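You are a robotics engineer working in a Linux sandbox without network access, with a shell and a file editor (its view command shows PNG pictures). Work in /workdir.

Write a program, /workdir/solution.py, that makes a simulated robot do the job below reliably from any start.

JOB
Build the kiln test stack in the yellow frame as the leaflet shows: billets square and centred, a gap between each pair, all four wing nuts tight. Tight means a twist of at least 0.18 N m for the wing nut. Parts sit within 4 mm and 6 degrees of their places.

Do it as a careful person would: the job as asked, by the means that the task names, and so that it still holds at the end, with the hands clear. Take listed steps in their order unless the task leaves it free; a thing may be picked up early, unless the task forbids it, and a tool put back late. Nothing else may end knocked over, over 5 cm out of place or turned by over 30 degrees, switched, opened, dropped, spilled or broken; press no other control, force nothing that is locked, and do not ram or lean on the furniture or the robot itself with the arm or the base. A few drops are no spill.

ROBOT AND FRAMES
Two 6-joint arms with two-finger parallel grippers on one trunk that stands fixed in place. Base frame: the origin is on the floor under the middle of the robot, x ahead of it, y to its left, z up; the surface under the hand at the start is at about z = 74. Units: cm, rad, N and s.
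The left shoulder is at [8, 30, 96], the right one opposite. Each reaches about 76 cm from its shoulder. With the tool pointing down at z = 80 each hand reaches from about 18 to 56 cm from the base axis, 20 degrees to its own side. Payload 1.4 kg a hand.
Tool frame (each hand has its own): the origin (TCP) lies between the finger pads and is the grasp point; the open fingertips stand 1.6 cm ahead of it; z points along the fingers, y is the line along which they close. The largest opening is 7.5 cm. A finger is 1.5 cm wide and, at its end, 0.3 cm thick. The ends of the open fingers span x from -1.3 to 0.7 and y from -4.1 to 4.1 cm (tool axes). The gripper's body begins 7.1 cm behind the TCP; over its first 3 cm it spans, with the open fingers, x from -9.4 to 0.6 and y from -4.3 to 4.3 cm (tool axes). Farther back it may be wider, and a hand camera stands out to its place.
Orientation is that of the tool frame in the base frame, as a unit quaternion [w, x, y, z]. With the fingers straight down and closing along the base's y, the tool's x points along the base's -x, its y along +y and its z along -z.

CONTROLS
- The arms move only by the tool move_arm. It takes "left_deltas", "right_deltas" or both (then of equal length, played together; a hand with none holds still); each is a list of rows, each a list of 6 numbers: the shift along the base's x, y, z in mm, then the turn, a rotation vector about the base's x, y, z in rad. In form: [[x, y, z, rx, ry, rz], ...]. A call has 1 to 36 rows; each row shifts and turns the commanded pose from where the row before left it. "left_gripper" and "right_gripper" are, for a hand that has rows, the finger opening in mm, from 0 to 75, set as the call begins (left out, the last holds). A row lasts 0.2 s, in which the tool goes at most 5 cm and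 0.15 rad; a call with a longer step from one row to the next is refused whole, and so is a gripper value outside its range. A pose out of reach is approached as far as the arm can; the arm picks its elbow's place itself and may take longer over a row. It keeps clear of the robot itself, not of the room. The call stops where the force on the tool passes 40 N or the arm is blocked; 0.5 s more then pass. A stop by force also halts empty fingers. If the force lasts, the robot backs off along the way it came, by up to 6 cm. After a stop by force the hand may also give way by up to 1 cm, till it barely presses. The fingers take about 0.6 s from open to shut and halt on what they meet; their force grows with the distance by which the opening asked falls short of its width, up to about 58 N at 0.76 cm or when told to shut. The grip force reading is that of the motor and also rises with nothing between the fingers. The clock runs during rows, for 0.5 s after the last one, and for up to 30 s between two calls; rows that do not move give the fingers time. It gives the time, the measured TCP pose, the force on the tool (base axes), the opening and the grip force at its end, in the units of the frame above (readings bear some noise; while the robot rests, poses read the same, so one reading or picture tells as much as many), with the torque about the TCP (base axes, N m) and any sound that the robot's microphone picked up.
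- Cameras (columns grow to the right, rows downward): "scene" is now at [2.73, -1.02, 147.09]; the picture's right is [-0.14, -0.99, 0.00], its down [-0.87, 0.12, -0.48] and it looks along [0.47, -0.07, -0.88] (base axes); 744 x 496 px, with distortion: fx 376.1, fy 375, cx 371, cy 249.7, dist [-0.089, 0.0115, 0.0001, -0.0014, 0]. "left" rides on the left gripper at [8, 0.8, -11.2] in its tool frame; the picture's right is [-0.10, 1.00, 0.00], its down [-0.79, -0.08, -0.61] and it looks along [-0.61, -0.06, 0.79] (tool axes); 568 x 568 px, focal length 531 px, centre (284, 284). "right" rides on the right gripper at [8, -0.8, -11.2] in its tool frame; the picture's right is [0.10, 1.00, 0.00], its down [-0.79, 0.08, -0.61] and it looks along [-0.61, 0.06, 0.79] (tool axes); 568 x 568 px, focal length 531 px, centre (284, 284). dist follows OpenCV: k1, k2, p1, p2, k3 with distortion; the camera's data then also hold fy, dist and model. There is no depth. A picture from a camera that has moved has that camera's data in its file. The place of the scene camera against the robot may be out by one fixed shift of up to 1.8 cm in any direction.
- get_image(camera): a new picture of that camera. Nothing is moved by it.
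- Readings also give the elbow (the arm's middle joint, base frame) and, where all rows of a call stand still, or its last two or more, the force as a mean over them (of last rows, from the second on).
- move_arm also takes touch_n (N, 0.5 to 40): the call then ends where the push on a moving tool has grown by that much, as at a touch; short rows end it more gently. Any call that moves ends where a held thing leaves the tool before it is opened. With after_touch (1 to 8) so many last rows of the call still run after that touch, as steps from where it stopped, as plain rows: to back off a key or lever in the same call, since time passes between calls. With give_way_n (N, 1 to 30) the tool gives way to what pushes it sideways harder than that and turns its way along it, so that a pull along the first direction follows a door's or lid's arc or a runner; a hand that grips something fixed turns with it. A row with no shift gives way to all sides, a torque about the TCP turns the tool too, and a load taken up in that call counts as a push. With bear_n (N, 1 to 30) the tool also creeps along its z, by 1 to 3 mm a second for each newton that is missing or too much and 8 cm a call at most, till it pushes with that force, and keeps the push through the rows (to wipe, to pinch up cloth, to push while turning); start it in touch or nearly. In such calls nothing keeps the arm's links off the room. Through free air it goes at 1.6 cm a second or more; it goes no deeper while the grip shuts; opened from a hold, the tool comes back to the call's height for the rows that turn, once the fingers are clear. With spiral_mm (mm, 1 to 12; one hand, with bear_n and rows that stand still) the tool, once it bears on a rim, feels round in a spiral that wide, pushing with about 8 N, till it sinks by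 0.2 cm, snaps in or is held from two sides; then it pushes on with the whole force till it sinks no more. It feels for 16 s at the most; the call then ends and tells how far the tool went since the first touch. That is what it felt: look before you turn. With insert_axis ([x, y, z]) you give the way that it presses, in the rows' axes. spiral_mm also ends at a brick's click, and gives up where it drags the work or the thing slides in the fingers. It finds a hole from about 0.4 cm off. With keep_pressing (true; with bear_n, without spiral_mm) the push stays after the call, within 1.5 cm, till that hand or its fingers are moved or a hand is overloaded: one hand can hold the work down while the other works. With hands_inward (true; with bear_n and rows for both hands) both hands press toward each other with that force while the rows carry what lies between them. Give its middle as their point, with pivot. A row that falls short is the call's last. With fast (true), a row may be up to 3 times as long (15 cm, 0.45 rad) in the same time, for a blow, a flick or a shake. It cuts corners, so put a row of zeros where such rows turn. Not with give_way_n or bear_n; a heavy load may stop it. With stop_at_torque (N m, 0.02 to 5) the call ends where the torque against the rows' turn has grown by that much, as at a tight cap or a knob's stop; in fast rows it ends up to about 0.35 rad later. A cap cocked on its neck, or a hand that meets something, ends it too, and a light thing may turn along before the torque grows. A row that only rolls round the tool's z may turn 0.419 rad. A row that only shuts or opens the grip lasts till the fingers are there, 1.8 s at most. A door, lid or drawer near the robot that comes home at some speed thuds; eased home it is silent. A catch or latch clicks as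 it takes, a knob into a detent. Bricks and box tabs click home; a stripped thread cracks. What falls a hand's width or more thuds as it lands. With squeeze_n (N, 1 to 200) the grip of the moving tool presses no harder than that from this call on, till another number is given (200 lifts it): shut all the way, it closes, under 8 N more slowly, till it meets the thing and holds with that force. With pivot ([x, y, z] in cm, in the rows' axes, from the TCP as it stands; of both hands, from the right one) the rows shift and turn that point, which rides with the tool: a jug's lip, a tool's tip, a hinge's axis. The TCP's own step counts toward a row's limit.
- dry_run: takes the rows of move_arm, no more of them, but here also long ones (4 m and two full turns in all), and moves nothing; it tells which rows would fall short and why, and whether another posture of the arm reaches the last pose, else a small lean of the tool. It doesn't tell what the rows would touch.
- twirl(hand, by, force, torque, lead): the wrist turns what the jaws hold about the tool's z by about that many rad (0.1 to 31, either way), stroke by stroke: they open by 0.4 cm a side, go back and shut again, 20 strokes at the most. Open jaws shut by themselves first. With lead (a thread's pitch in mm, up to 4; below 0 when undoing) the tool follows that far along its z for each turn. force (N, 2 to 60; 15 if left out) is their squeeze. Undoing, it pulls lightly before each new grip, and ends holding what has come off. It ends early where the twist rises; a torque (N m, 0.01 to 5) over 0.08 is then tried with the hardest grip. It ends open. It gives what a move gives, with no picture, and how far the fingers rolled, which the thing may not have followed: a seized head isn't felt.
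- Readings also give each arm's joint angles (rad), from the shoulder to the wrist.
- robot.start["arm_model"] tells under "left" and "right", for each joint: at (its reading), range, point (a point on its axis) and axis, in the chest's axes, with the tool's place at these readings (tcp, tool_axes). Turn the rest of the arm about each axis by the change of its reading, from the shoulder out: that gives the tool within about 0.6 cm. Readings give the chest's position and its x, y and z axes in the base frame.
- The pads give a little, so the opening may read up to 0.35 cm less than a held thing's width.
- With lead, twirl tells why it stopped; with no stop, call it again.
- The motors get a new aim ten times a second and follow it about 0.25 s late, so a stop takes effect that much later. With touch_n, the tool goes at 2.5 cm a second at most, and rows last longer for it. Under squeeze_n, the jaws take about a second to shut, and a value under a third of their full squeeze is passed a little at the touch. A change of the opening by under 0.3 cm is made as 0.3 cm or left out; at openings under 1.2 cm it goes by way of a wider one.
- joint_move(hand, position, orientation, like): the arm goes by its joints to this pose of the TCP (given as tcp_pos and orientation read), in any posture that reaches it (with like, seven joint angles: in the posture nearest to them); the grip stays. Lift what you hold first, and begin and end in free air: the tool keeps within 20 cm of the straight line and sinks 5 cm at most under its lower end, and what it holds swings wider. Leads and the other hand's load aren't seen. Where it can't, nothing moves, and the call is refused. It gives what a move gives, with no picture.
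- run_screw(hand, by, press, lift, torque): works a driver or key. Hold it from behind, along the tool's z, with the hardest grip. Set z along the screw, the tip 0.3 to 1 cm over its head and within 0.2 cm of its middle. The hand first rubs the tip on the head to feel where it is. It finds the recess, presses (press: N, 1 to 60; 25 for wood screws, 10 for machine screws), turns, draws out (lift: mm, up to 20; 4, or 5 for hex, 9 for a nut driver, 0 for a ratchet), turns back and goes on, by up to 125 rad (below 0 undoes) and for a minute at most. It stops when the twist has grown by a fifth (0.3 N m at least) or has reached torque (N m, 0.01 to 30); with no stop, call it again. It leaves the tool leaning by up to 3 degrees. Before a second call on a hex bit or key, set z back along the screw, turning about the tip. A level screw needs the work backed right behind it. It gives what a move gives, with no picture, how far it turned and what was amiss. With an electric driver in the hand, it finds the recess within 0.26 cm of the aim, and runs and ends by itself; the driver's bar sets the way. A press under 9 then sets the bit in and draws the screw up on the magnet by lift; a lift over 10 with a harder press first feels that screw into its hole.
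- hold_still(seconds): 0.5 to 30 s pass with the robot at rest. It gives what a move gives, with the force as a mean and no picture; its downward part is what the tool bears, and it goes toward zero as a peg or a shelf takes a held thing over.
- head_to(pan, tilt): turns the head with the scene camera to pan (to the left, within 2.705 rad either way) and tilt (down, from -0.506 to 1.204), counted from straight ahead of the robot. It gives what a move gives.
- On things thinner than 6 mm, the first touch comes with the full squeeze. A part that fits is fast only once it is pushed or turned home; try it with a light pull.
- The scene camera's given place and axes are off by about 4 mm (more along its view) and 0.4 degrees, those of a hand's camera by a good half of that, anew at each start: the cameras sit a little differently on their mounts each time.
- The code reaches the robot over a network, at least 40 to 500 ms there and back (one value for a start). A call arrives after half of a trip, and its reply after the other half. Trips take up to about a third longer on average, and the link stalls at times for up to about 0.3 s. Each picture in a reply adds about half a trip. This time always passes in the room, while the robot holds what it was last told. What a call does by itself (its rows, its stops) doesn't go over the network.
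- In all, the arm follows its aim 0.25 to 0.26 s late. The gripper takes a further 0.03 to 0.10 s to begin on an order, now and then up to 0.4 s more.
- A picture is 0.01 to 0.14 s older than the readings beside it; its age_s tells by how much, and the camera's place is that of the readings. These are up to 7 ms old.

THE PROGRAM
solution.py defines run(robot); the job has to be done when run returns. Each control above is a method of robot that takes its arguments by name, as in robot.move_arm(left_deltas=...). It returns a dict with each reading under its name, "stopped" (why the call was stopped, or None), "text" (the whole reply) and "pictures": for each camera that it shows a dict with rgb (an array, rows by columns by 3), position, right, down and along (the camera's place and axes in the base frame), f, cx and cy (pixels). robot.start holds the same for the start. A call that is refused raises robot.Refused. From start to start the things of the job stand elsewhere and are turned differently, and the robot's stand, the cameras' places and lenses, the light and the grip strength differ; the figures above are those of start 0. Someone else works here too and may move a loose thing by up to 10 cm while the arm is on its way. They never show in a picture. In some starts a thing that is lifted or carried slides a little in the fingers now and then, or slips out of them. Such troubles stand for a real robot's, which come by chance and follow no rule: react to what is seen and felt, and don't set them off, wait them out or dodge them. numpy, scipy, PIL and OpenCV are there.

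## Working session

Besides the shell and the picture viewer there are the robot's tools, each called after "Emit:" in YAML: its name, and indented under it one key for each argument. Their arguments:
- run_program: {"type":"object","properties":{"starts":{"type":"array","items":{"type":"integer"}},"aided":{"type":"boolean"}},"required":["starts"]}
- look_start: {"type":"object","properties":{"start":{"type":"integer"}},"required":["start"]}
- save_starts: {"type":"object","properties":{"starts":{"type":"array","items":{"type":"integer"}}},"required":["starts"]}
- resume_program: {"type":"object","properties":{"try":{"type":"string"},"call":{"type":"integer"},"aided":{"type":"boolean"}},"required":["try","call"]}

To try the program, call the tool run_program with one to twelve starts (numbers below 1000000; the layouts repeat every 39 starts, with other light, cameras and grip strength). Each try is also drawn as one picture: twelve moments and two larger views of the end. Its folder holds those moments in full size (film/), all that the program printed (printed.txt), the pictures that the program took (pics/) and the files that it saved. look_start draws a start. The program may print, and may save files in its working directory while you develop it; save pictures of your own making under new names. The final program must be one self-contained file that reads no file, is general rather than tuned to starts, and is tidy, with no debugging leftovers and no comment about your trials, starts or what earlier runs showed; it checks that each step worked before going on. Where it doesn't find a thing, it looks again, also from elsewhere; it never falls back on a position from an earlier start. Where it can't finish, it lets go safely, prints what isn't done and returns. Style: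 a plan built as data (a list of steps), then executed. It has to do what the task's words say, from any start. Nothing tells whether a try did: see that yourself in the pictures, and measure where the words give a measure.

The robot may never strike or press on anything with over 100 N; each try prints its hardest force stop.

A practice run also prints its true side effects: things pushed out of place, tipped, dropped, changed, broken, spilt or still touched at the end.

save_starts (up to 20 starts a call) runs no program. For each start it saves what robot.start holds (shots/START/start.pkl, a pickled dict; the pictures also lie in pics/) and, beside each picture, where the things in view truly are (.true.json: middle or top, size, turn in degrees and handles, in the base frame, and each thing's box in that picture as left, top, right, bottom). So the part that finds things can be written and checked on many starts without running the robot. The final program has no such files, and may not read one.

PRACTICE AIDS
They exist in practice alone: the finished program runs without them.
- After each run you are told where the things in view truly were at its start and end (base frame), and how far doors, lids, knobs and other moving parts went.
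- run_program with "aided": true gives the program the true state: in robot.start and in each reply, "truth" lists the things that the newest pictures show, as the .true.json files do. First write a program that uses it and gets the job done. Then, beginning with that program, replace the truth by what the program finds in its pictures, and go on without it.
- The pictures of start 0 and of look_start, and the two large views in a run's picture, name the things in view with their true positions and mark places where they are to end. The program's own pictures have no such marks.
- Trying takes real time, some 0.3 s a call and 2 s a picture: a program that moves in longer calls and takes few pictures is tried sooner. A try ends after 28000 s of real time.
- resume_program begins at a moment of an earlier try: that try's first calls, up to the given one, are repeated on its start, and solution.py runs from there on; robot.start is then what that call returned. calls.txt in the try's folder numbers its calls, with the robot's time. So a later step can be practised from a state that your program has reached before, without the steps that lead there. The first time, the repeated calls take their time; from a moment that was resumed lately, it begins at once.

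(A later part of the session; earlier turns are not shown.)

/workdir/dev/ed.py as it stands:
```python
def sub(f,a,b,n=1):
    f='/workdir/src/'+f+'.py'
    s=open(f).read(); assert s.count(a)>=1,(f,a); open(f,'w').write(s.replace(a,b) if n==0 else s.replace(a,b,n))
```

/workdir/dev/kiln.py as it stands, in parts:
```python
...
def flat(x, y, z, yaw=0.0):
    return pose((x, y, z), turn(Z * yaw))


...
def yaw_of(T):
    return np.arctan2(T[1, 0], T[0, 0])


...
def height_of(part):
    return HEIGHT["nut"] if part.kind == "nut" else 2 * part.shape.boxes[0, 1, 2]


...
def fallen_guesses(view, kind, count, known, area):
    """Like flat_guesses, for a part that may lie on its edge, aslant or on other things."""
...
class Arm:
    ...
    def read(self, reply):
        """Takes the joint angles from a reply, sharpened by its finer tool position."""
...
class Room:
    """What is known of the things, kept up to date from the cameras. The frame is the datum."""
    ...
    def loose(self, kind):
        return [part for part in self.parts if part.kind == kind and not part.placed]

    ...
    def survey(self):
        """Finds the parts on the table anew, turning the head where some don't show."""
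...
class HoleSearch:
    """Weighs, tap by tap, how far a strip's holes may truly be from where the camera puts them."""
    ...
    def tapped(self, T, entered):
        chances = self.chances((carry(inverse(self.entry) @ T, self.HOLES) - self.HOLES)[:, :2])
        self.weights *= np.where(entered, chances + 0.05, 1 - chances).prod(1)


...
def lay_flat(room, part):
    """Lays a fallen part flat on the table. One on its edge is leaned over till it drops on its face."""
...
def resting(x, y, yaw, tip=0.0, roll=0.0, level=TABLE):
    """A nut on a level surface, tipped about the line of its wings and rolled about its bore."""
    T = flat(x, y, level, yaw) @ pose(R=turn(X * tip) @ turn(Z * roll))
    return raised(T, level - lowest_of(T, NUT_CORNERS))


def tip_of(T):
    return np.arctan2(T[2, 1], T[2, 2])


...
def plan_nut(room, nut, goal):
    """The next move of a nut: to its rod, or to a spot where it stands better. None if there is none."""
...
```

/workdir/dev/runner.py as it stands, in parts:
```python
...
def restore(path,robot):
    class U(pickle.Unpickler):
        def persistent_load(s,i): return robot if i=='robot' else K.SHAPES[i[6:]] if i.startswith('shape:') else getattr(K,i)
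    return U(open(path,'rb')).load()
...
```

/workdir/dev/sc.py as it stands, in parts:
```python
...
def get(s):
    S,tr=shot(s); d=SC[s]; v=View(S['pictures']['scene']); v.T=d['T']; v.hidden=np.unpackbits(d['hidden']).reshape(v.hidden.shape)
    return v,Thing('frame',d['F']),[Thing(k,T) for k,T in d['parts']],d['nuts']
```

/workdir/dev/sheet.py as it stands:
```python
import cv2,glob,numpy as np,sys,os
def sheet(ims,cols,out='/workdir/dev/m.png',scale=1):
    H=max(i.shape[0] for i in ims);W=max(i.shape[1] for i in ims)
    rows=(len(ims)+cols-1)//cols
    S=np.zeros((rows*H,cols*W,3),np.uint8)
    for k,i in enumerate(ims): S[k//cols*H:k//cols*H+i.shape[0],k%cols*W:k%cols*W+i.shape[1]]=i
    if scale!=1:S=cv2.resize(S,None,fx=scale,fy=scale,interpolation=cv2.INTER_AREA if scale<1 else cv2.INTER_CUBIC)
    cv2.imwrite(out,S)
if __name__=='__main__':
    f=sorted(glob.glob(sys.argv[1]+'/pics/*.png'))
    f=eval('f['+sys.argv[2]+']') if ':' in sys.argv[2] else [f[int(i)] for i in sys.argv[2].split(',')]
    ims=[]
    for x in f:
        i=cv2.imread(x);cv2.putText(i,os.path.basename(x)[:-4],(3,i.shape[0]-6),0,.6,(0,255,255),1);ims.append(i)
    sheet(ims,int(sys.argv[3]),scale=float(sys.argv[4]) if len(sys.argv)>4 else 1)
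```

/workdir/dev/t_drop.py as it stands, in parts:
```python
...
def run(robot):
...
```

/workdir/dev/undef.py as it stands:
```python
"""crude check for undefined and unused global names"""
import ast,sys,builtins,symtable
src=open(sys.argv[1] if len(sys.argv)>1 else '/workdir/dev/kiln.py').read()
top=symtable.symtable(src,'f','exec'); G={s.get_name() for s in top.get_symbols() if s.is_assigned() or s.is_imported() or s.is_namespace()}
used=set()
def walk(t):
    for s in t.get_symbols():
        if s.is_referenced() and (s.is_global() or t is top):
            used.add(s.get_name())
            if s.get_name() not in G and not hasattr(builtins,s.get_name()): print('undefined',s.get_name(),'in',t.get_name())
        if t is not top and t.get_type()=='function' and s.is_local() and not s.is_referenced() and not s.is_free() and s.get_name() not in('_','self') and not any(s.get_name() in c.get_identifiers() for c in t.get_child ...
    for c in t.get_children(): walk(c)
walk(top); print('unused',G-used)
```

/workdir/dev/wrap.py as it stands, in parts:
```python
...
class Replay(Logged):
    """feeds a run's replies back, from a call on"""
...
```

```bash
cd /workdir; cat src/k_turning.py; cat dev/runner.py dev/t_drop.py dev/main_run.py dev/mk.sh dev/wrap.py dev/rp.py
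```

```text
# ---------------------------------------------------------------- turning the wing nuts

THREAD_PITCH = 0.125
BAR_TOP = TABLE + 14.8
WIDE = 6.4          # the opening with which the fingers go back round the wings
TIGHT = 0.45        # N m; well over the job's 0.18, as the joints' friction shows in the reading
CLUTCH = 36         # N; a squeeze that lets the hub slip once the nut is tight


def see_on_rod(room, arm, nut):
    """Measures how a nut's wings stand. Its height is kept from the count of turns unless that is far out."""
    view, counted = arm.look(), nut.T
    moves = np.stack(np.meshgrid(*[np.arange(-24, 25, 2)] * 2), -1).reshape(-1, 1, 2)
    scores = {}
    for yaw in np.arange(0, np.pi, np.pi / 24):
        edges = Edges(view, Thing("nut", flat(*counted[:3, 3], yaw)), room.things(nut), 5)
        scores[yaw] = edges.agreement(1, moves).sum(1).max() / max(len(edges.points), 60)
    nut.T = flat(*counted[:3, 3], max(scores, key=scores.get))
    found = arm.fit(view, [nut, *room.landmarks()], {nut: spread((0.03, 0.03, 0.2), (0.005, 0.005, 0.06))}, room.things(), 0.55)
    note("on rod", found, max(scores.values()), nut.T[:3, 3] - (*counted[:2, 3], BAR_TOP), np.degrees(yaw_of(nut.T)), "expected", counted[2, 3] - BAR_TOP, np.degrees(yaw_of(counted)) % 180, view=view, things=[nut, *room.landmarks()])
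    height = nut.T[2, 3] if abs(nut.T[2, 3] - counted[2, 3]) > 0.25 else counted[2, 3]
    nut.T = flat(*counted[:2, 3], height, yaw_of(nut.T)) if found else counted
    return found


def wrenching(nut, facing, pitch):
    """The tool pose that has the fingers on both sides of a nut on its rod."""
    R = turn(Z * facing) @ turn(-Y * pitch) @ DOWN
    corner = nut.T[:3, 3] + 0.35 * Z - (0.63 - 0.8 * pitch) * heading(facing)
    return pose(corner - R @ (0.63, 0, TIP[2]), R)


class Wrench:
    """One arm that turns a nut clockwise, in strokes of a half or a quarter turn that all end at one facing.

    The fingers hold the hub with the wings between them, or else the ends of the wings."""

    def __init__(self, cost, arm, nut, pitch, end, stroke):
        self.cost, self.arm, self.nut, self.pitch, self.end, self.stroke = cost, arm, nut, pitch, end, stroke

    def tool(self, facing):
        return wrenching(self.nut, facing, self.pitch)

    def facing(self):
        return self.end + wrapped(facing_of(self.arm.tool()) - self.end - 1) + 1

    def swing(self, facing, speed, **options):
        here = self.facing()
        facings = np.linspace(here, facing, int(abs(facing - here) / speed) + 2)[1:]
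        return self.arm.follow(self.arm.solve([self.tool(facing) for facing in facings])[0], **options)

    def approach(self, room):
        for share in (0.6, 0.2, 0.9):
            room.go(self.arm, self.arm.solve(raised(self.tool(self.end + share * self.stroke), 2.8))[0], WIDE)
            if see_on_rod(room, self.arm, self.nut):
                return check(self.arm.line(self.tool(self.facing())), "the fingers met something")
        if self.nut.T[2, 3] > BAR_TOP + 0.6:
            room.forget(self.nut)
        raise Trouble("the wing nut doesn't show on its rod")

    def go_back(self, room):
        """Opens and swings to where the fingers are square to the wings, with the longest way to go.

        A grip on the hub leaves the wings some play, so a grip on their ends needs a look first."""
        if self.stroke < np.pi and not self.by_ends():
            self.arm.set_fingers(WIDE)
            see_on_rod(room, self.arm, self.nut)
        latest = self.end + self.stroke + 0.13
        start = latest - (latest - yaw_of(self.nut.T)) % self.stroke
        check(self.swing(start, 0.135, opening=WIDE, wait=int(self.arm.opening < NUT_OPENING)), "the fingers caught on the wing nut")
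        self.arm.settle(self.tool(start), 0.2, tries=2)

    def by_ends(self):
        return self.arm.opening > 3.3

    def turn_to(self, facing, speed, squeeze=200):
        """Turns the nut with the fingers shut on it."""
        before, wait = self.facing(), int(self.arm.opening > NUT_OPENING)
        done = self.swing(facing, speed, opening=0, squeeze_n=squeeze, touching=True, wait=wait)
        x, y, z = self.nut.T[:3, 3]
        self.nut.T = flat(x, y, z - THREAD_PITCH * (before - self.facing()) / (2 * np.pi), self.facing() + self.by_ends() * np.pi / 2)
        note("turned", np.degrees(before - self.facing()), twist_between(self.tool(facing), self.arm.tool()), self.arm.opening, self.arm.force, "M", self.twist(), "h", z - BAR_TOP, self.arm.reply["time"], "stop" * (not done))
        check(done or "left the tool" in self.arm.reply["text"], "the hand was stopped on the wing nut")

    def check_grip(self):
        check(1.1 < self.arm.opening < 1.9 or self.by_ends(), "the fingers don't sit square on the wing nut")

    def twist(self):
        lever = (self.arm.tool()[:3, 3] - self.nut.T[:3, 3]) / 100
        return self.arm.torque[2] + np.cross(lever, self.arm.force)[2]

    def tightens(self):
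        """Makes one stroke in steps, and tells whether the nut got tight.

        A light grip on the hub gives way before the thread can be harmed. The wings' ends are
        held hard and turned in short steps, so that they never slip out of the fingers."""
        self.turn_to(self.facing() - 0.02, 0.05)
        self.check_grip()
        by_ends = self.by_ends()
        squeeze = 200 if by_ends else CLUTCH
        while self.facing() > self.end + 0.05:
            step = (0.14 if self.twist() < 0.3 else 0.06) if by_ends else (0.35 if self.twist() < 0.17 else 0.14)
            self.turn_to(max(self.end, self.facing() - step), 0.1, squeeze)
            if not by_ends and self.arm.opening > 1.72 and self.twist() > 0.7 * TIGHT:
                return True
            self.check_grip()
            if self.twist() > TIGHT:
                self.turn_to(self.facing() - 0.04, 0.05, squeeze)
                if self.twist() > TIGHT:
                    return True
        return False

    def leave(self):
        self.arm.relax()
        self.arm.set_fingers(WIDE)
        self.arm.line(raised(self.arm.tool(), 2.8), 2.5)


def plan_wrench(room, nut):
    wrenches = []
    step = np.pi / 24
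    others = room.things(nut, room.frame)
    for arm, pitch in itertools.product(room.arms, (0, 0.15, 0.3, 0.45, 0.6, 0.7, 0.8, 0.87)):
        facings = bearing_of(arm, nut.T) + step * np.arange(-15, 16)
        Q, reached = arm.solve([[raised(wrenching(nut, facing, pitch), up) for up in (BAR_TOP - nut.T[2, 3], 3)] for facing in facings])
        usable = reached.all(1) & (Q[..., 2] > STRAIGHT_ELBOW).all(1)
        if usable.any():
            usable[usable] = arm_clearance(arm, Q[usable, 0], others, WIDE) > -0.1
        costs = np.where(usable, tightness(arm, Q).max(1), np.inf) + 4 * pitch + 0.5 * arm.is_parked() + room.variety()
        for stroke, extra in ((np.pi, 0.0), (np.pi / 2, 3.0)):
            count = round(stroke / step) + 2
            for first in range(len(facings) - count + 1):
                cost = costs[first:first + count].max() + 0.02 * abs(first + count // 2 - 15) + extra
                wrenches.append(Wrench(cost, arm, nut, pitch, facings[first] + step / 2, stroke))
    wrench = cheapest(wrenches)
    check(wrench, "no hand has room to turn the wing nut")
    note("wrench", wrench.arm.side, wrench.cost, wrench.pitch, np.degrees(wrench.end), np.degrees(wrench.stroke))
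    return wrench


def run_down(room, kind, goal):
    """Screws a nut down to just above the bar. Tightened alone, it would lever up the bar's other end."""
    nut = bring_nut(room, kind, goal)
    wrench = plan_wrench(room, nut)
    for _ in range(4):
        wrench.approach(room)
        while nut.T[2, 3] > BAR_TOP + 0.05:
            wrench.go_back(room)
            left = 2 * np.pi * (nut.T[2, 3] - BAR_TOP - 0.04) / THREAD_PITCH
            wrench.turn_to(max(wrench.end, wrench.facing() - left), 0.135)
            wrench.check_grip()
            check(wrench.twist() < TIGHT or nut.T[2, 3] < BAR_TOP + 0.25, "the wing nut jams above the bar")
        wrench.leave()
        if see_on_rod(room, wrench.arm, nut) and nut.T[2, 3] < BAR_TOP + 0.05:
            return
    raise Trouble("the wing nut doesn't go down its rod")


def tighten(room, kind, goal):
    """Turns a nut on till it is seated and withstands the twist."""
    wrench = plan_wrench(room, room.placed_at(kind, goal))
    wrench.approach(room)
    for _ in range(round(7 * np.pi / wrench.stroke)):
        wrench.go_back(room)
        if wrench.tightens():
            return wrench.leave()
    raise Trouble("the wing nut doesn't get tight")


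"""dev only: runs the plan with notes and checkpoints"""
import pickle,os,sys,time,traceback
import numpy as np, cv2
import kiln as K
from wrap import Logged
from dbg import draw
def fmt(v):
    if isinstance(v,(float,np.floating)): return '%.2f'%v
    if isinstance(v,np.ndarray):
        if v.shape==(6,): return '['+' '.join('%.2f'%x for x in v[:3])+' | '+' '.join('%.1f'%np.degrees(x) for x in v[3:])+']'
        return '['+' '.join('%.2f'%x for x in v.ravel())+']'
    if isinstance(v,(list,tuple)): return '('+' '.join(fmt(x) for x in v)+')'
    return str(v)
class P(pickle.Pickler):
    def persistent_id(s,o):
        if isinstance(o,Logged): return 'robot'
        if isinstance(o,K.Shape):
            for k,v in K.SHAPES.items():
                if v is o: return 'shape:'+k
            if o is K.NUT_ANY_WAY: return 'NUT_ANY_WAY'
def restore(path,robot):
    class U(pickle.Unpickler):
        def persistent_load(s,i): return robot if i=='robot' else K.SHAPES[i[6:]] if i.startswith('shape:') else getattr(K,i)
    return U(open(path,'rb')).load()
def setup(robot):
    robot=Logged(robot); f=open('notes.txt','w'); os.makedirs('ov',exist_ok=True); cnt=[0]
    def note(*v,view=None,things=(),**k):
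        s='%d '%robot.n+' '.join(fmt(x) for x in v)
        if view is not None:
            cnt[0]+=1; cv2.imwrite('ov/%03d.jpg'%cnt[0],draw(view,[t for t in things if t],text=f'{cnt[0]} #{robot.n} {v[0]}')); s+=f' <{cnt[0]}>'
        print(s,file=f,flush=True)
    K.note=note
    return robot
def checkpoint(room,name):
    P(open(f'ck_{name}.pkl','wb')).dump(room); K.note('CHECKPOINT',name,'call',room.robot.n,'t',max(a.reply.get('time',0) for a in room.arms))
def resume(robot,run,name):
    import glob
    return restore(glob.glob(f'/workdir/runs/{run}*')[0]+f'/ck_{name}.pkl',robot)
_resume=resume
def resume(robot,run,name):
    room=_resume(robot,run,name)
    if room.leaflet and not hasattr(room.leaflet.shape,'hulls'): room.leaflet.shape=K.Shape(boxes=room.leaflet.shape.boxes)
    return room
_resume2=resume
def resume(robot,run,name):
    room=_resume2(robot,run,name)
    if not hasattr(room,'blanks'): room.blanks=[]
    for a in room.arms:
        if not hasattr(a,'torque'): a.torque=np.zeros(3)
    return room
def full(robot,run=None,ck=None,stop=None,fix=None):
    import resource
    cv2.setNumThreads(1)
    robot=setup(robot)
    room=resume(robot,run,ck) if run else K.Room(robot)
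    if fix: fix(room)
    plan=K.make_plan()
    try:
        for i in range(int(ck)+1 if run else 0,stop or len(plan)):
            K.note('STEP',i,plan[i][0])
            if not K.carry_out(room,*plan[i]):
                K.give_up(room,plan[i:]); break
            checkpoint(room,i)
        else: print('done')
    except Exception:
        print(traceback.format_exc()[-900:])
    print('cpu %.0f s, mem %.0f MB'%(time.process_time(),resource.getrusage(resource.RUSAGE_SELF).ru_maxrss/1024))
_resume3=resume
def resume(robot,run,name):
    room=_resume3(robot,run,name)
    if not hasattr(room,'top_billets'): room.top_billets=None
    for p in room.parts+[room.frame,room.leaflet]:
        if not hasattr(p,'fallen'): p.fallen=False
    for a in room.arms:
        if not hasattr(a,'surprise'): a.surprise=0
    return room
import os
for k in ('OMP_NUM_THREADS','OPENBLAS_NUM_THREADS','MKL_NUM_THREADS'): os.environ[k]='1'
import sys; sys.path.insert(0,'/workdir/dev')
import kiln as K, runner as R, numpy as np, cv2, traceback, time
from kiln import *
def drop(room,kind,where,rng):
    parts=room.loose(kind); opts=[]
    for part in parts:
        grips,gc=grips_of(part)
        for arm,(c,o,w) in all_picks(room,part).items():
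            i=np.argmin(c+gc); opts.append(Move((c+gc)[i],arm,part,(HALF_TURN if w[i] else pose())@grips[i],o[i],None))
    m=cheapest(opts)
    if not m: return False
    pick(room,m); arm=m.arm
    for _ in range(300):
        if where=='parts':
            o=[p for p in room.parts if p.kind in('red','green','blue') and p is not m.part and lies_low(p.T)]; c=o[rng.integers(len(o))].T[:3,3]+rng.normal(0,(3,3,0))+Z*rng.uniform(6,12); roll=0
        elif where=='frame': c=room.frame.T[:3,3]+rng.normal(0,(6,9,0))+Z*rng.uniform(18,20); roll=0
        else: c=free_spots(room,m.part,2.5)[rng.integers(20)][:3,3]+Z*rng.uniform(3,5); roll=rng.choice([-1,1])*1.05
        T=tool_for(arm,flat(*c,rng.uniform(-3.2,3.2))@pose(R=turn(X*roll))); q,ok=arm.solve(T)
        if ok and q[2]>.6 and arm_clearance(arm,q[None],room.things(m.part),7,(m.part,arm.grip))[0]>1 and route(arm,q,room.things(m.part)): break
    room.go(arm,q); arm.held=None; room.forget(m.part); arm.set_fingers(7); arm.line(raised(arm.tool(),2))
    K.note('DROPPED',kind,where,c)
    return True
def run(robot):
    cv2.setNumThreads(1); robot=R.setup(robot); room=Room(robot); rng=np.random.default_rng(robot.number)
    plan=make_plan(); carry_out(room,*plan[0]); R.checkpoint(room,0)
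    print('missing',[k for k in COUNTS if room.missing(k)])
    S=[[('sticker','edge'),('red','parts'),('bar','frame')],[('sticker','parts'),('green','frame'),('blue','edge')],[('sticker','frame'),('bar','edge'),('blue','parts')]][robot.number%3]
    for i,(kind,where) in enumerate(S):
        try:
            if not drop(room,kind,where,rng): print('no pick',kind); continue
        except Trouble as t: print('staging',t)
        R.checkpoint(room,100+i)
        for room.setbacks in (1,2,3):
            try:
                t0=time.process_time(); recover(room); print(kind,where,'attempt',room.setbacks,'missing',[k for k in COUNTS if room.missing(k)],'cpu %.0f'%(time.process_time()-t0))
                if not any(room.missing(k) for k in COUNTS if k!='nut'): break
            except Trouble as t: print(kind,where,t); K.note('TROUBLE',t)
            except Exception: print(traceback.format_exc()[-700:]); return
        room.setbacks=0
    clear_hands(room,None); room.scene()
import os
for k in ('OMP_NUM_THREADS','OPENBLAS_NUM_THREADS','MKL_NUM_THREADS'): os.environ[k]='1'
import sys; sys.path.insert(0,'/workdir/dev')
import kiln as K, runner as R
def run(robot):
    R.full(robot)
#!/bin/bash
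cat /workdir/src/*.py > /workdir/dev/kiln.py
"""dev only: logs the calls of a run"""
import pickle,os,re,sys,json,glob,copy,time
import numpy as np, cv2
def strip(r):
    r=dict(r)
    if r.get('pictures'): r['pictures']={c:{k:v for k,v in p.items() if k!='rgb'} for c,p in r['pictures'].items()}
    return r
class Logged:
    def __init__(s,robot):
        s.robot=robot; s.start=robot.start; s.Refused=robot.Refused; s.n=0
        s.number=int(re.search(r'start(\d+)',os.getcwd()).group(1))
        s.f=open('log.pkl','wb'); pickle.dump(robot.start,s.f); s.f.flush()
    def __getattr__(s,name):
        if name.startswith('__'): raise AttributeError(name)
        def call(**k):
            t=time.time(); r=getattr(s.robot,name)(**k); s.n+=1
            pickle.dump((s.n,name,k,strip(r),time.time()-t),s.f); s.f.flush()
            return r
        return call
def load(run,pics=True):
    if not os.path.isdir(run): run=sorted(glob.glob(f'/workdir/runs/{run}*'))[0]
    f=open(run+'/log.pkl','rb'); start=pickle.load(f); L=[]
    while True:
        try: L.append(pickle.load(f))
        except EOFError: break
    files={}
    for c in('scene','left','right'): files[c]=sorted(glob.glob(run+f'/pics/*_{c}.png'),key=lambda x:int(os.path.basename(x).split('_')[0]))
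    for c in files:
        ps=[r['pictures'][c] for n,name,k,r,t in L if c in (r.get('pictures') or {})]
        for p,x in zip(ps[::-1],files[c][::-1]): p['file']=x
    return start,L
def with_rgb(p):
    return {**p,'rgb':cv2.imread(p['file'])[...,::-1].copy()}
class End(Exception): pass
class Replay(Logged):
    """feeds a run's replies back, from a call on"""
    def __init__(s,run,n=0):
        s.start,s.L=load(run); s.n=n; s.Refused=KeyError
    def __getattr__(s,name):
        if name.startswith('__'): raise AttributeError(name)
        def call(**k):
            if s.n>=len(s.L): raise End(f'end of log at {name}')
            n,nm,kk,r,t=s.L[s.n]
            if nm!=name: raise End(f'diverged at {n}: {name} for {nm}')
            s.n+=1; r=dict(r)
            if r.get('pictures'): r['pictures']={c:with_rgb(p) for c,p in r['pictures'].items()}
            return r
        return call
"""replays a run from a checkpoint: rp.go(run, ck, hook)"""
from dbg import *
from wrap import *
import runner as R, re
def go(run,ck,hook=None,notes=False,until=10**9):
    d=glob.glob(f'/workdir/runs/{run}*')[0]
    n=int(re.search(r'CHECKPOINT %s call (\d+)'%ck,open(d+'/notes.txt').read()).group(1)) if ck is not None else 0
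    rb=Replay(d,n); rb.L=rb.L[:until]
    room=R.restore(d+f'/ck_{ck}.pkl',rb) if ck is not None else K.Room(rb)
    if notes: K.note=lambda *v,**k: print(rb.n,' '.join(R.fmt(x) for x in v)[:150])
    if hook: hook(room,rb)
    try:
        for step in K.make_plan()[(ck+1 if ck is not None else 0):]:
            if not K.carry_out(room,*step): break
    except End as e: print(e)
    return room
```

```bash
cd /workdir/dev && python - <<'E'
from ed import sub
sub('d_finding','''            guesses += [(support + 0.5 * score, support, part)] * (points > 30 and score + support > 1.28)
''','''            if points > 30 and score + support > 1.28:
                guesses.append((support + 0.5 * score, support, part))
''')
sub('d_finding','''                guesses += [(support + 0.5 * score - 0.04, support, part)] * (points > 60)
''','''                if points > 60:
                    guesses.append((support + 0.5 * score - 0.04, support, part))
''')
E
bash mk.sh; cat sc.py; cat dbg.py; ls ../runs | tail -20; python undef.py | grep -v "unused local"
```

```text
from dbg import *
SC=pickle.load(open('/workdir/dev/SC.pkl','rb'))
def get(s):
    S,tr=shot(s); d=SC[s]; v=View(S['pictures']['scene']); v.T=d['T']; v.hidden=np.unpackbits(d['hidden']).reshape(v.hidden.shape)
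    return v,Thing('frame',d['F']),[Thing(k,T) for k,T in d['parts']],d['nuts']
import pickle,json,glob,sys,time
import kiln as K
from kiln import *
from sheet import sheet
np.set_printoptions(precision=2,suppress=True,linewidth=170)
HH={'red-ended billet':('red',3.0),'green-ended billet':('green',2.4),'blue-ended billet':('blue',1.8),'drilled sticker':('sticker',1.6),'clamp bar':('bar',1.8)}
def truth_things(T):
    out=[]
    for t in T:
        if t['name'] in HH:
            k,h=HH[t['name']]
            if 'billet' in t['name']: out.append(Thing(k,flat(*t['centre'],np.radians(t['yaw']))))
            else: out.append(Thing(k,flat(*t['centre'],np.radians(t['yaw']+90))))
    return out
def shot(s):
    return pickle.load(open(f'/workdir/shots/{s}/start.pkl','rb')),json.load(open(f'/workdir/shots/{s}/pics/000_scene.true.json'))['things']
def draw(view,things,k=1,box=None,gain=None,screens=(),spacing=5,text=''):
    im=view.rgb[...,::-1]
    g=gain or min(3,200/np.percentile(im,95)); im=np.clip(im*g,0,255).astype(np.uint8)
    im=im.copy(); cs,_=cv2.findContours(view.hidden,cv2.RETR_LIST,cv2.CHAIN_APPROX_NONE); cv2.drawContours(im,cs,-1,(255,120,0),1)
    x0,y0,x1,y1=box or (0,0,im.shape[1],im.shape[0])
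    im=cv2.resize(im[y0:y1,x0:x1],None,fx=k,fy=k,interpolation=cv2.INTER_CUBIC)
    for t in things:
        e=Edges(view,t,[*things,*screens],spacing); o,tr=e.measure(1.5)
        for u,oo,tt in zip(e.pixels,o,tr):
            c=(0,255,0) if tt>.3 and abs(oo)<1.2 else (255,0,255)
            p=(u+.5-(x0,y0))*k-.5
            cv2.circle(im,tuple(np.rint(p*8).astype(int)),8 if k>1.4 else 5,c,-1,cv2.LINE_AA,3)
    cv2.putText(im,text,(3,im.shape[0]-6),0,.5,(0,255,255),1)
    return im
def rough_mask(v,h):
    m=v.hidden
    for P in ([(0,325),(100,255),(145,195),(158,205),(130,455),(280,465),(285,530),(410,530),(408,260),(425,220),(490,300),(568,360),(568,568),(0,568)],):
        P=np.array(P)
        if h=='left': P=P*[-1,1]+[567,0]; P=np.vstack([P[:4],[(437,440),(285,450),(285,510),(160,520)],P[8:]])
        cv2.fillPoly(m,[P.astype(np.int32)],1)
class Fake:
    def __init__(s,start): s.start=start
024_start39
025_start39
026_start39
027_start39
028_start39
029_start39
030_start39
031_start41
031_start42
031_start46
031_start49
031_start54
031_start57
036_start60
036_start61
036_start62
036_start63
036_start64
036_start65
kiln031.py
unused {'run', 'strip_shape', 'billet_shape'}
```

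```bash
cd /workdir/dev && cat > smoke.py <<'E'
from rp import *
from sc import get
import traceback
rb=Replay('031_start42',0); room=K.Room(rb)
K.note=lambda *v,**k: None
t=time.time()
try: room.survey()
except End as e: print(e)
print([(p.kind,p.T[:2,3].round(0)) for p in room.parts], time.time()-t)
# fallen guesses on the same view
room2=R.restore(glob.glob('/workdir/runs/031_start42')[0]+'/ck_9.pkl',rb)
room2.top_billets=None
for p in room2.parts+[room2.frame,room2.leaflet]: p.fallen=False
for a in room2.arms: a.surprise=0
v,F,parts,nuts=get(3)
t=time.time(); g=fallen_guesses(v,'sticker',2,[F],(45,0,35)); print(len(g),[round(x[0],2) for x in g],time.time()-t)
class Stop(Exception): pass
def stop(*a,**k): raise Stop
K.pick=stop
for kind in('sticker','blue','bar'):
    part=room2.loose(kind)[0]
    old=part.shape,part.T.copy()
    part.shape=ON_EDGE[kind]; part.T[2,3]=TABLE+height_of(part)/2; part.fallen=True
    t=time.time()
    try: K.lay_flat(room2,part)
    except Stop: print(kind,'planned',time.time()-t)
    except Trouble as e: print(kind,e,part.T[:2,3])
    part.shape,part.T=old; part.fallen=False
hs=HoleSearch(flat(40,0,90),room2.random)
for i in range(6):
    T=hs.aim(); print(T[:2,3],np.degrees(yaw_of(T))); hs.tapped(T,np.array([False,False]))
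for nut in room2.loose('nut')[:2]:
    for tip,roll in RESTS:
        nut.shape=SHAPES['nut']; nut.T=resting(*nut.T[:2,3],0.4,tip,roll)
        t=time.time(); m=plan_nut(room2,nut,room2.frame.T@flat(ROD_X,ROD_Y,ROD_TOP)); print(tip,roll,m and (round(m.cost,1),m.goal[:3,3],tip_of(m.goal)),round(time.time()-t,1))
E
python smoke.py 2>&1 | tail -40
```

```text
[('green', array([39., 30.])), ('red', array([ 41., -31.])), ('sticker', array([57., 24.])), ('sticker', array([72., 29.])), ('sticker', array([ 63., -38.])), ('blue', array([ 41., -41.])), ('bar', array([70., -1.])), ('red', array([43., 13.])), ('bar', array([ 62., -11.])), ('sticker', array([ 48., -17.])), ('green', array([ 44., -23.])), ('blue', array([42., 22.])), ('nut', array([ 36., -48.])), ('nut', array([ 48., -52.])), ('nut', array([56., 43.])), ('nut', array([45., 38.]))] 2.149371385574341
12 [np.float64(1.41), np.float64(1.15), np.float64(1.15), np.float64(1.09), np.float64(1.38), np.float64(1.38), np.float64(1.11), np.float64(0.98), np.float64(1.19), np.float64(1.22), np.float64(1.32), np.float64(1.26)] 0.8542425632476807
sticker the fallen sticker can't be taken as it lies [ 75.72 -15.11]
blue planned 0.48044419288635254
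bar the fallen bar can't be taken as it lies [69.59 -1.04]
[40.  0.] 0.0
[39.87 -0.07] -0.10423682486118611
[40.13 -0.05] -0.055623724740154014
[40.08  0.18] 0.12219524436448075
[39.84  0.13] -0.03550907273034653
[40.01 -0.24] 0.02661677797828548
0 0 (np.float64(2.9), array([55.51,  2.7 , 90.3 ]), np.float64(0.0)) 0.5
1.5707963267948966 0 (np.float64(3.2), array([31.29,  8.81, 74.86]), np.float64(1.5707963267948966)) 0.7
1.5707963267948966 0.3 (np.float64(3.3), array([39.25, 35.14, 74.86]), np.float64(1.5707963267948966)) 0.7
1.5707963267948966 -0.3 (np.float64(3.3), array([34.67, 33.8 , 74.86]), np.float64(1.5707963267948966)) 0.7
2.0 0 (np.float64(3.3), array([45.15, 42.08, 74.86]), np.float64(1.5707963267948966)) 0.7
0 0 (np.float64(4.9), array([55.51,  2.7 , 90.3 ]), np.float64(0.0)) 0.5
1.5707963267948966 0 (np.float64(2.5), array([ 48.88, -51.48,  74.86]), np.float64(1.5707963267948966)) 0.7
1.5707963267948966 0.3 (np.float64(2.5), array([ 49.11, -50.64,  74.86]), np.float64(1.5707963267948966)) 0.7
1.5707963267948966 -0.3 (np.float64(2.6), array([ 49.63, -52.3 ,  74.86]), np.float64(1.5707963267948966)) 0.8
2.0 0 (np.float64(2.5), array([ 48.14, -53.03,  74.86]), np.float64(1.5707963267948966)) 0.8
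```

```bash
cd /workdir/dev && python - <<'E'
s=open('t_drop.py').read()
s=s.replace("def run(robot):\n","def run(robot):\n    try: run_(robot)\n    except Exception: print(traceback.format_exc()[-600:])\ndef run_(robot):\n")
open('t_drop.py','w').write(s)
E
cp t_drop.py ../solution.py
```

```text
(no output)
```

Emit:
run_program:
  starts: [60,61,62]
  aided: true

```text
start 60: the program ran to its end; ended at 244 s after 109 calls; force stops 0; side effects: none; picture: runs/037_start60/film.png
truly, at the start (base frame, cm): red-ended billet middle [35.9, 28.4, 75.5], turned 5.0 degrees; red-ended billet middle [38.0, -17.0, 75.5], turned 5.0 degrees; drilled sticker middle [54.8, 36.2, 74.8], turned 1.0 degrees; drilled sticker middle [53.9, -13.4, 74.8], turned 3.0 degrees; green-ended billet middle [38.4, -7.2, 75.2], turned 7.0 degrees; green-ended billet middle [36.2, 44.9, 75.2], turned 3.0 degrees; drilled sticker middle [63.3, 45.3, 74.8], turned 157.0 degrees; drilled sticker middle [68.8, -27.5, 74.8], turned -154.0 degrees; blue-ended billet middle [39.8, 37.2, 74.9], turned 2.0 degrees; blue-ended billet middle [38.5, -25.0, 74.9], turned 2.0 degrees; clamp bar middle [58.7, 12.0, 74.9], turned -1.0 degrees; clamp bar middle [64.1, 20.3, 74.9], turned -8.0 degrees; wing nut middle [30.2, 55.6, 74.8], turned 98.0 degrees; wing nut middle [49.7, 52.0, 75.1], turned -27.0 degrees; wing nut middle [40.2, -37.9, 75.1], turned -30.0 degrees; wing nut middle [53.8, -35.1, 74.8], turned 155.0 degrees
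truly, at the end (base frame, cm): red-ended billet middle [35.6, -34.8, 76.3], turned -5.0 degrees; red-ended billet middle [38.0, -17.0, 75.5], turned 5.0 degrees; drilled sticker middle [54.8, 36.2, 74.8], turned 1.0 degrees; drilled sticker middle [38.4, -47.7, 74.8], turned 108.0 degrees; green-ended billet middle [38.4, -7.0, 75.2], turned 7.0 degrees; green-ended billet middle [36.2, 44.9, 75.2], turned 3.0 degrees; drilled sticker middle [63.3, 45.3, 74.8], turned 157.0 degrees; drilled sticker middle [68.8, -27.5, 74.8], turned -154.0 degrees; blue-ended billet middle [39.8, 37.2, 74.9], turned 2.0 degrees; blue-ended billet middle [38.5, -25.0, 74.9], turned 2.0 degrees; clamp bar middle [58.7, 12.0, 74.9], turned -1.0 degrees; clamp bar middle [64.1, 20.3, 74.9], turned -8.0 degrees; wing nut middle [30.2, 55.6, 74.8], turned 98.0 degrees; wing nut middle [49.7, 52.0, 75.1], turned -27.0 degrees; wing nut middle [53.8, -35.1, 74.8], turned 155.0 degrees
missing []
sticker edge attempt 1 missing [] cpu 5
red parts attempt 1 missing [] cpu 11
no pick bar

start 61: the program ran to its end; ended at 285 s after 127 calls; force stops 0; side effects: stack blue2 is still touched; picture: runs/037_start61/film.png
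truly, at the start (base frame, cm): red-ended billet middle [25.0, 7.5, 75.5], turned 0.0 degrees; red-ended billet middle [29.1, -36.2, 75.5], turned 7.0 degrees; drilled sticker middle [47.6, 36.5, 74.8], turned 2.0 degrees; drilled sticker middle [42.9, -39.4, 74.8], turned 2.0 degrees; green-ended billet middle [27.9, -27.4, 75.2], turned 1.0 degrees; green-ended billet middle [25.4, 25.2, 75.2], turned -3.0 degrees; drilled sticker middle [45.6, 12.4, 74.8], turned 35.0 degrees; drilled sticker middle [55.3, -37.6, 74.8], turned 28.0 degrees; blue-ended billet middle [26.2, 17.0, 74.9], turned 2.0 degrees; blue-ended billet middle [27.5, -44.7, 74.9], turned 0.0 degrees; clamp bar middle [46.9, -14.5, 74.9], turned 3.0 degrees; clamp bar middle [52.9, -12.5, 74.9], turned -1.0 degrees; wing nut middle [30.2, 33.9, 75.1], turned -25.0 degrees; wing nut middle [42.2, 32.3, 74.8], turned -97.0 degrees; wing nut middle [33.1, -55.8, 75.1], turned -16.0 degrees; wing nut middle [32.3, -50.9, 74.8], turned -10.0 degrees
truly, at the end (base frame, cm): red-ended billet middle [25.0, 7.5, 75.5], turned 0.0 degrees; red-ended billet middle [29.1, -36.2, 75.5], turned 7.0 degrees; drilled sticker middle [41.8, 41.4, 74.8], turned -71.0 degrees; drilled sticker middle [42.9, -39.4, 74.8], turned 2.0 degrees; green-ended billet middle [39.2, -61.1, 75.2], turned -138.0 degrees; green-ended billet middle [25.4, 25.2, 75.2], turned -3.0 degrees; drilled sticker middle [45.6, 12.4, 74.8], turned 35.0 degrees; drilled sticker middle [55.3, -37.6, 74.8], turned 28.0 degrees; blue-ended billet middle [26.2, 17.0, 74.9], turned 2.0 degrees; blue-ended billet middle [27.6, -44.8, 78.2], turned 0.0 degrees; clamp bar middle [46.9, -14.5, 74.9], turned 3.0 degrees; clamp bar middle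 [52.9, -12.5, 74.9], turned -1.0 degrees; wing nut middle [30.2, 33.9, 75.1], turned -25.0 degrees; wing nut middle [42.2, 32.3, 74.8], turned -97.0 degrees; wing nut middle [33.1, -55.8, 75.1], turned -16.0 degrees; wing nut middle [32.3, -50.9, 74.8], turned -10.0 degrees
missing []
sticker parts the fallen sticker can't be taken as it lies
sticker parts attempt 2 missing [] cpu 5
green frame attempt 1 missing [] cpu 14
Traceback (most recent call last):
  File "solution.py", line 26, in run
    try: run_(robot)
         ~~~~^^^^^^^
  File "solution.py", line 35, in run_
    if not drop(room,kind,where,rng): print('no pick',kind); continue
           ~~~~^^^^^^^^^^^^^^^^^^^^^
  File "solution.py", line 19, in drop
    else: c=free_spots(room,m.part,2.5)[rng.integers(20)][:3,3]+Z*rng.uniform(3,5); roll=rng.choice([-1,1])*1.05
            ~~~~~~~~~~~~~~~~~~~~~~~~~~~^^^^^^^^^^^^^^^^^^
IndexError: index 12 is out of bounds for axis 0 with size 6

start 62: the program ran to its end; ended at 228 s after 91 calls; force stops 0; side effects: stack bar1 is still touched; picture: runs/037_start62/film.png
truly, at the start (base frame, cm): red-ended billet middle [45.1, 8.6, 75.5], turned 0.0 degrees; red-ended billet middle [44.4, -35.0, 75.5], turned 0.0 degrees; drilled sticker middle [58.5, 17.8, 74.8], turned -4.0 degrees; drilled sticker middle [58.2, -33.0, 74.8], turned 6.0 degrees; green-ended billet middle [43.1, -27.8, 75.2], turned -1.0 degrees; green-ended billet middle [43.6, 25.8, 75.2], turned 10.0 degrees; drilled sticker middle [66.2, 19.0, 74.8], turned 14.0 degrees; drilled sticker middle [66.5, -43.9, 74.8], turned 7.0 degrees; blue-ended billet middle [43.7, 16.2, 74.9], turned -1.0 degrees; blue-ended billet middle [41.4, -44.0, 74.9], turned -12.0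 degrees; clamp bar middle [61.8, -6.6, 74.9], turned -167.0 degrees; clamp bar middle [67.9, -9.7, 74.9], turned 1.0 degrees; wing nut middle [36.9, 34.0, 75.1], turned -22.0 degrees; wing nut middle [51.1, 35.4, 75.1], turned -40.0 degrees; wing nut middle [38.5, -53.2, 75.1], turned 12.0 degrees
truly, at the end (base frame, cm): red-ended billet middle [45.1, 8.6, 75.5], turned 0.0 degrees; red-ended billet middle [44.4, -35.0, 75.5], turned 0.0 degrees; drilled sticker middle [58.5, 17.8, 74.8], turned -4.0 degrees; drilled sticker middle [31.9, 4.5, 74.8], turned -162.0 degrees; green-ended billet middle [43.1, -27.8, 75.2], turned -1.0 degrees; green-ended billet middle [43.6, 25.8, 75.2], turned 10.0 degrees; drilled sticker middle [66.2, 19.0, 74.8], turned 14.0 degrees; drilled sticker middle [66.5, -43.9, 74.8], turned 7.0 degrees; blue-ended billet middle [43.7, 16.2, 74.9], turned -1.0 degrees; blue-ended billet middle [41.4, -44.0, 74.9], turned -12.0 degrees; clamp bar middle [61.4, -6.1, 76.6], turned -167.0 degrees; clamp bar middle [67.9, -9.7, 74.9], turned 1.0 degrees; wing nut middle [38.5, -53.2, 75.1], turned 12.0 degrees; wing nut middle [54.2, -56.1, 75.1], turned -41.0 degrees; leaflet middle [83.4, -14.8, 87.3], turned -97.0 degrees
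missing []
sticker frame the fallen sticker can't be taken as it lies
sticker frame attempt 2 missing [] cpu 9
Traceback (most recent call last):
  File "solution.py", line 26, in run
    try: run_(robot)
         ~~~~^^^^^^^
  File "solution.py", line 35, in run_
    if not drop(room,kind,where,rng): print('no pick',kind); continue
           ~~~~^^^^^^^^^^^^^^^^^^^^^
  File "solution.py", line 19, in drop
    else: c=free_spots(room,m.part,2.5)[rng.integers(20)][:3,3]+Z*rng.uniform(3,5); roll=rng.choice([-1,1])*1.05
            ~~~~~~~~~~~~~~~~~~~~~~~~~~~^^^^^^^^^^^^^^^^^^
IndexError: index 5 is out of bounds for axis 0 with size 0
```

```bash
cd /workdir/runs; for s in 60 61 62; do echo == $s; grep -vE "candidate|settle|^[0-9]+ fit|^[0-9]+ fallen [a-z]" 037_start$s/notes.txt | cut -c1-210 | sed -n '3,60p'; done
```

```text
== 60
3 survey ((sticker [55.60 -13.30] 93) (red [37.70 28.50] 5) (red [39.80 -17.00] 5) (sticker [56.60 36.30] 90) (green [38.00 45.00] 2) (blue [40.30 -25.00] 2) (green [40.20 -7.20] 7) (sticker [70.60 -27.50] 116)
28 CHECKPOINT 0 call 28 t 71.20
30 found sticker True [55.70 -13.45 74.80] 93.26 <2>
33 closed 2.11 [0.20 0.10 3.50]
35 held sticker (0.94 177) [-0.10 0.01 0.10 | 0.1 0.3 0.1] <3>
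39 DROPPED sticker edge [46.66 -46.54 79.69]
39 CHECKPOINT 100 call 39 t 99.70
44 scene (0.95 455)
44 survey ((red [37.70 28.50] 5) (sticker [47.10 -46.60] 63) (sticker [56.60 36.30] 90) (red [39.80 -17.00] 5) (green [38.00 45.00] 2) (blue [40.30 -25.00] 2) (green [40.20 -7.20] 7) (sticker [70.60 -27.50] 116
46 examined sticker ((sticker True False [47.21 -46.90 75.46])) <5>
46 lay flat right 0.83 [47.21 -46.90 75.46] False [-2.44 0.00 1.11] 0.30 [40.24 -48.22] 18.04
48 found sticker True [47.22 -46.97 75.49] 63.16 <6>
51 closed 2.11 [-0.70 0.90 0.80]
53 held sticker (0.93 168) [0.03 -0.01 -0.05 | 0.2 0.0 -0.2] <7>
55 held sticker (0.94 169) [-0.02 -0.01 0.02 | 0.1 0.1 0.0] <8>
57 held sticker (0.95 171) [-0.00 0.00 0.01 | 0.0 0.0 0.0] <9>
58 down [0.00 -0.02 0.62 | -0.3 -0.0 -0.2] [-1.70 2.30 7.30]
63 found red True [37.88 28.55 75.50] 5.41 <10>
68 closed 5.17 [-0.30 0.00 0.30]
70 held red (0.86 230) [-0.12 0.00 -0.10 | 0.4 -0.1 -0.1] <11>
73 DROPPED red parts [40.63 -8.63 86.09]
73 CHECKPOINT 101 call 73 t 173.00
79 scene (0.94 451)
81 scene (0.96 484)
83 scene (0.89 447)
83 survey ((blue [41.50 37.40] 2) (sticker [40.20 -47.80] 18) (sticker [56.60 36.30] 91) (green [38.00 45.00] 2) (blue [40.30 -25.10] 2) (red [39.80 -17.00] 5) (sticker [70.60 -27.50] 116) (bar [65.80 20.40] 82
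85 scene (0.95 454)
85 fallen? ((red False [39.00 -7.34 80.46])) <13>
87 examined red ((red True False [40.37 -7.69 78.21])) <14>
87 lay flat right 1.71 [40.37 -7.69 78.21] False [2.53 -0.00 0.71] 0.42 [36.69 -35.36] 169.42
89 found red True [40.36 -7.63 78.17] 156.32 <15>
92 closed 5.17 [0.30 -0.60 1.50]
94 held red (0.94 250) [0.06 -0.00 -0.02 | -0.2 -0.0 0.0] <16>
96 held red (0.96 254) [0.00 0.00 -0.00 | -0.0 0.0 -0.0] <17>
98 held red (0.97 255) [0.00 -0.00 0.00 | 0.0 -0.1 -0.0] <18>
105 down [0.94 -0.29 1.08 | -0.7 -1.0 -0.4] [-6.70 3.50 30.10]
109 scene (0.96 457)
== 61
3 survey ((sticker [47.60 35.60] 92) (red [29.60 -37.30] 8) (sticker [55.90 -38.50] 118) (sticker [43.40 -40.40] 93) (bar [53.20 -13.40] 90) (green [25.50 24.00] -3) (sticker [45.80 11.40] 125) (red [25.20 6.50
34 CHECKPOINT 0 call 34 t 85.10
37 found sticker True [47.46 35.75 74.80] 92.43 <2>
40 closed 2.11 [0.30 -0.50 0.70]
42 held sticker (0.93 170) [-0.02 0.00 -0.05 | 0.1 -0.6 0.0] <3>
45 DROPPED sticker parts [29.89 27.40 85.80]
45 CHECKPOINT 100 call 45 t 111.70
50 scene (0.88 550)
52 scene (0.89 587)
54 scene (0.88 523)
54 survey ((sticker [43.40 -40.40] 93) (red [29.60 -37.30] 8) (bar [53.20 -13.40] 90) (sticker [55.90 -38.50] 118) (sticker [45.80 11.40] 126) (red [25.20 6.50] 0) (blue [26.30 15.90] 2) (green [25.50 24.00] -3
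56 scene (0.88 552)
56 fallen? ((sticker False [28.73 26.01 80.72])) <5>
58 examined sticker ((sticker True True [32.12 27.93 71.79])) <6>
58 TROUBLE the fallen sticker can't be taken as it lies
63 scene (0.89 555)
63 survey ((sticker [32.10 27.90] 49) (sticker [43.50 -40.40] 93) (red [29.70 -37.30] 8) (bar [53.20 -13.40] 90) (sticker [55.90 -38.50] 119) (sticker [45.80 11.40] 126) (red [25.20 6.40] 0) (bar [47.30 -15.50]
65 examined sticker ((sticker True False [30.09 27.76 77.05])) <8>
65 lay flat left 1.47 [30.09 27.76 77.05] False [-1.61 0.00 1.10] 0.54 [41.46 40.25] 18.35
67 found sticker True [29.95 27.62 77.21] 45.41 <9>
71 closed 2.11 [0.10 -1.10 -0.10]
73 held sticker (0.85 146) [-0.05 0.02 -0.06 | -0.1 -0.1 0.1] <10>
75 held sticker (0.95 163) [0.20 -0.01 -0.02 | 0.1 0.2 -0.1] <11>
77 held sticker (0.94 160) [0.00 -0.00 -0.00 | -0.0 -0.0 -0.0] <12>
78 down [-0.01 0.25 0.06 | 0.3 0.0 0.5] [-0.40 1.60 4.60]
83 found green True [28.34 -28.66 75.20] 0.88 <13>
87 closed 5.17 [0.20 1.50 0.90]
89 held green (0.95 96) [0.00 -0.01 -0.05 | 0.0 -0.6 0.2] <14>
92 DROPPED green frame [30.18 -16.97 93.22]
92 CHECKPOINT 101 call 92 t 211.70
97 scene (0.83 523)
99 scene (0.84 552)
101 scene (0.82 487)
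101 survey ((sticker [43.40 -40.40] 93) (red [29.70 -37.30] 8) (bar [53.20 -13.40] 90) (sticker [55.90 -38.50] 119) (sticker [45.80 11.40] 126) (green [25.50 24.00] -2) (red [25.20 6.40] 1) (sticker [41.70 40.4
103 scene (0.84 527)
103 fallen? ((green False [30.90 -17.16 81.39])) <16>
105 examined green ((green True False [32.54 -17.63 77.75])) <17>
105 lay flat right 2.56 [32.54 -17.63 77.75] False [-3.63 0.00 0.95] 0.42 [39.73 -62.28] 42.40
107 found green True [32.48 -17.60 77.70] 100.64 <18>
110 closed 5.17 [-0.30 -0.10 0.70]
112 held green (0.96 264) [-0.10 -0.03 0.06 | 0.0 0.2 -0.5] <19>
114 held green (0.93 254) [0.02 -0.01 -0.02 | -0.1 -0.0 -0.0] <20>
116 held green (0.94 256) [-0.00 0.00 0.00 | 0.0 0.0 -0.0] <21>
117 down [0.07 -0.12 0.35 | -0.1 -0.3 -0.1] [-1.20 -0.20 3.80]
121 found blue True [28.09 -46.22 74.90] 0.29 <22>
125 closed 5.15 [1.00 -0.10 0.30]
127 held blue (0.99 121) [-0.00 -0.02 -0.04 | 0.0 -0.2 0.1] <23>
== 62
3 survey ((red [43.50 -35.60] 0) (red [44.40 8.00] 0) (sticker [65.60 18.30] 104) (sticker [65.70 -44.70] 97) (sticker [57.80 17.10] 86) (bar [61.00 -7.20] 103) (bar [67.20 -10.40] 91) (sticker [57.40 -33.60] 9
29 CHECKPOINT 0 call 29 t 76.70
32 found sticker True [57.37 -33.88 74.80] 96.05 <2>
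35 closed 2.11 [-1.60 -0.40 0.40]
37 held sticker (0.93 175) [-0.16 -0.00 0.01 | -0.2 -0.5 0.1] <3>
40 DROPPED sticker frame [45.48 -12.82 93.65]
40 CHECKPOINT 100 call 40 t 105.60
45 scene (0.90 476)
47 scene (0.88 482)
49 scene (0.89 442)
49 survey ((red [44.50 8.00] 0) (sticker [65.60 18.30] 104) (red [43.50 -35.60] 0) (sticker [65.70 -44.70] 97) (sticker [57.80 17.20] 86) (bar [67.20 -10.40] 91) (bar [61.00 -7.20] 103) (green [42.30 -28.50] -1
51 scene (0.91 480)
51 fallen? ((sticker False [45.11 -11.58 76.22])) <5>
53 examined sticker ((sticker True False [45.48 -11.67 75.64])) <6>
53 TROUBLE the fallen sticker can't be taken as it lies
58 scene (0.91 468)
60 scene (0.89 490)
62 scene (0.88 441)
62 survey ((red [44.50 8.00] 0) (sticker [65.60 18.30] 104) (sticker [65.60 -44.70] 97) (red [43.50 -35.60] 0) (sticker [57.90 17.10] 86) (bar [67.20 -10.40] 90) (bar [61.00 -7.20] 103) (green [42.30 -28.40] -1
64 scene (0.89 473)
64 fallen? ((sticker False [45.15 -11.58 76.18])) <8>
66 examined sticker ((sticker True False [45.48 -11.66 75.67])) <9>
66 lay flat left 2.64 [45.48 -11.66 75.67] False [1.61 -0.00 1.10] 0.54 [31.40 4.05] 107.78
70 found sticker True [45.65 -11.74 75.41] 175.62 <10>
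73 closed 2.11 [-1.00 0.50 1.10]
75 held sticker (0.93 161) [-0.06 -0.01 -0.04 | 0.1 -0.1 0.1] <11>
77 held sticker (0.92 165) [0.01 -0.01 -0.01 | 0.0 -0.0 -0.1] <12>
79 held sticker (0.92 165) [-0.01 0.00 0.00 | -0.0 0.0 0.0] <13>
80 down [-0.13 -0.00 0.08 | 0.0 0.4 -0.1] [-0.30 0.60 0.00]
84 found bar True [61.13 -7.39 74.90] 102.46 <14>
89 closed 2.15 [-2.20 0.60 0.00]
91 held bar (0.91 132) [0.20 0.03 -0.59 | 0.3 2.6 0.1] <15>
```

```bash
cd /workdir/dev; cat ov.py; grep -E "survey" ../runs/037_start60/notes.txt | grep -oE "^[0-9]+|nut \[[^]]*\]" | tr '\n' ' '; python ov.py 037_start60 12,13,18,19 2 0.8
```

```text
import sys,glob,cv2
from sheet import sheet
d=sorted(glob.glob(f'/workdir/runs/{sys.argv[1]}*'))[0]
sheet([cv2.imread(f'{d}/ov/{int(i):03d}.jpg') for i in sys.argv[2].split(',')],int(sys.argv[3]),scale=float(sys.argv[4]) if len(sys.argv)>4 else 1)
3 nut [55.40 -35.00] nut [31.80 55.50] nut [42.00 -37.80] nut [51.40 51.60] 44 nut [55.30 -35.00] nut [31.80 55.50] nut [42.10 -37.80] nut [51.40 51.60] 83 nut [52.30 -11.20] nut [55.40 -35.00] nut [31.90 -3.00] nut [31.80 55.50] [ WARN:0@0.015] global loadsave.cpp:275 findDecoder imread_('/workdir/runs/037_start60/ov/019.jpg'): can't open/read file: check file path/integrity
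Traceback (most recent call last):
  File "/workdir/dev/ov.py", line 4, in <module>
    sheet([cv2.imread(f'{d}/ov/{int(i):03d}.jpg') for i in sys.argv[2].split(',')],int(sys.argv[3]),scale=float(sys.argv[4]) if len(sys.argv)>4 else 1)
    ~~~~~^^^^^^^^^^^^^^^^^^^^^^^^^^^^^^^^^^^^^^^^^^^^^^^^^^^^^^^^^^^^^^^^^^^^^^^^^^^^^^^^^^^^^^^^^^^^^^^^^^^^^^^^^^^^^^^^^^^^^^^^^^^^^^^^^^^^^^^^^^^^^^
  File "/workdir/dev/sheet.py", line 3, in sheet
    H=max(i.shape[0] for i in ims);W=max(i.shape[1] for i in ims)
  File "/workdir/dev/sheet.py", line 3, in <genexpr>
    H=max(i.shape[0] for i in ims);W=max(i.shape[1] for i in ims)
          ^^^^^^^
AttributeError: 'NoneType' object has no attribute 'shape'
```

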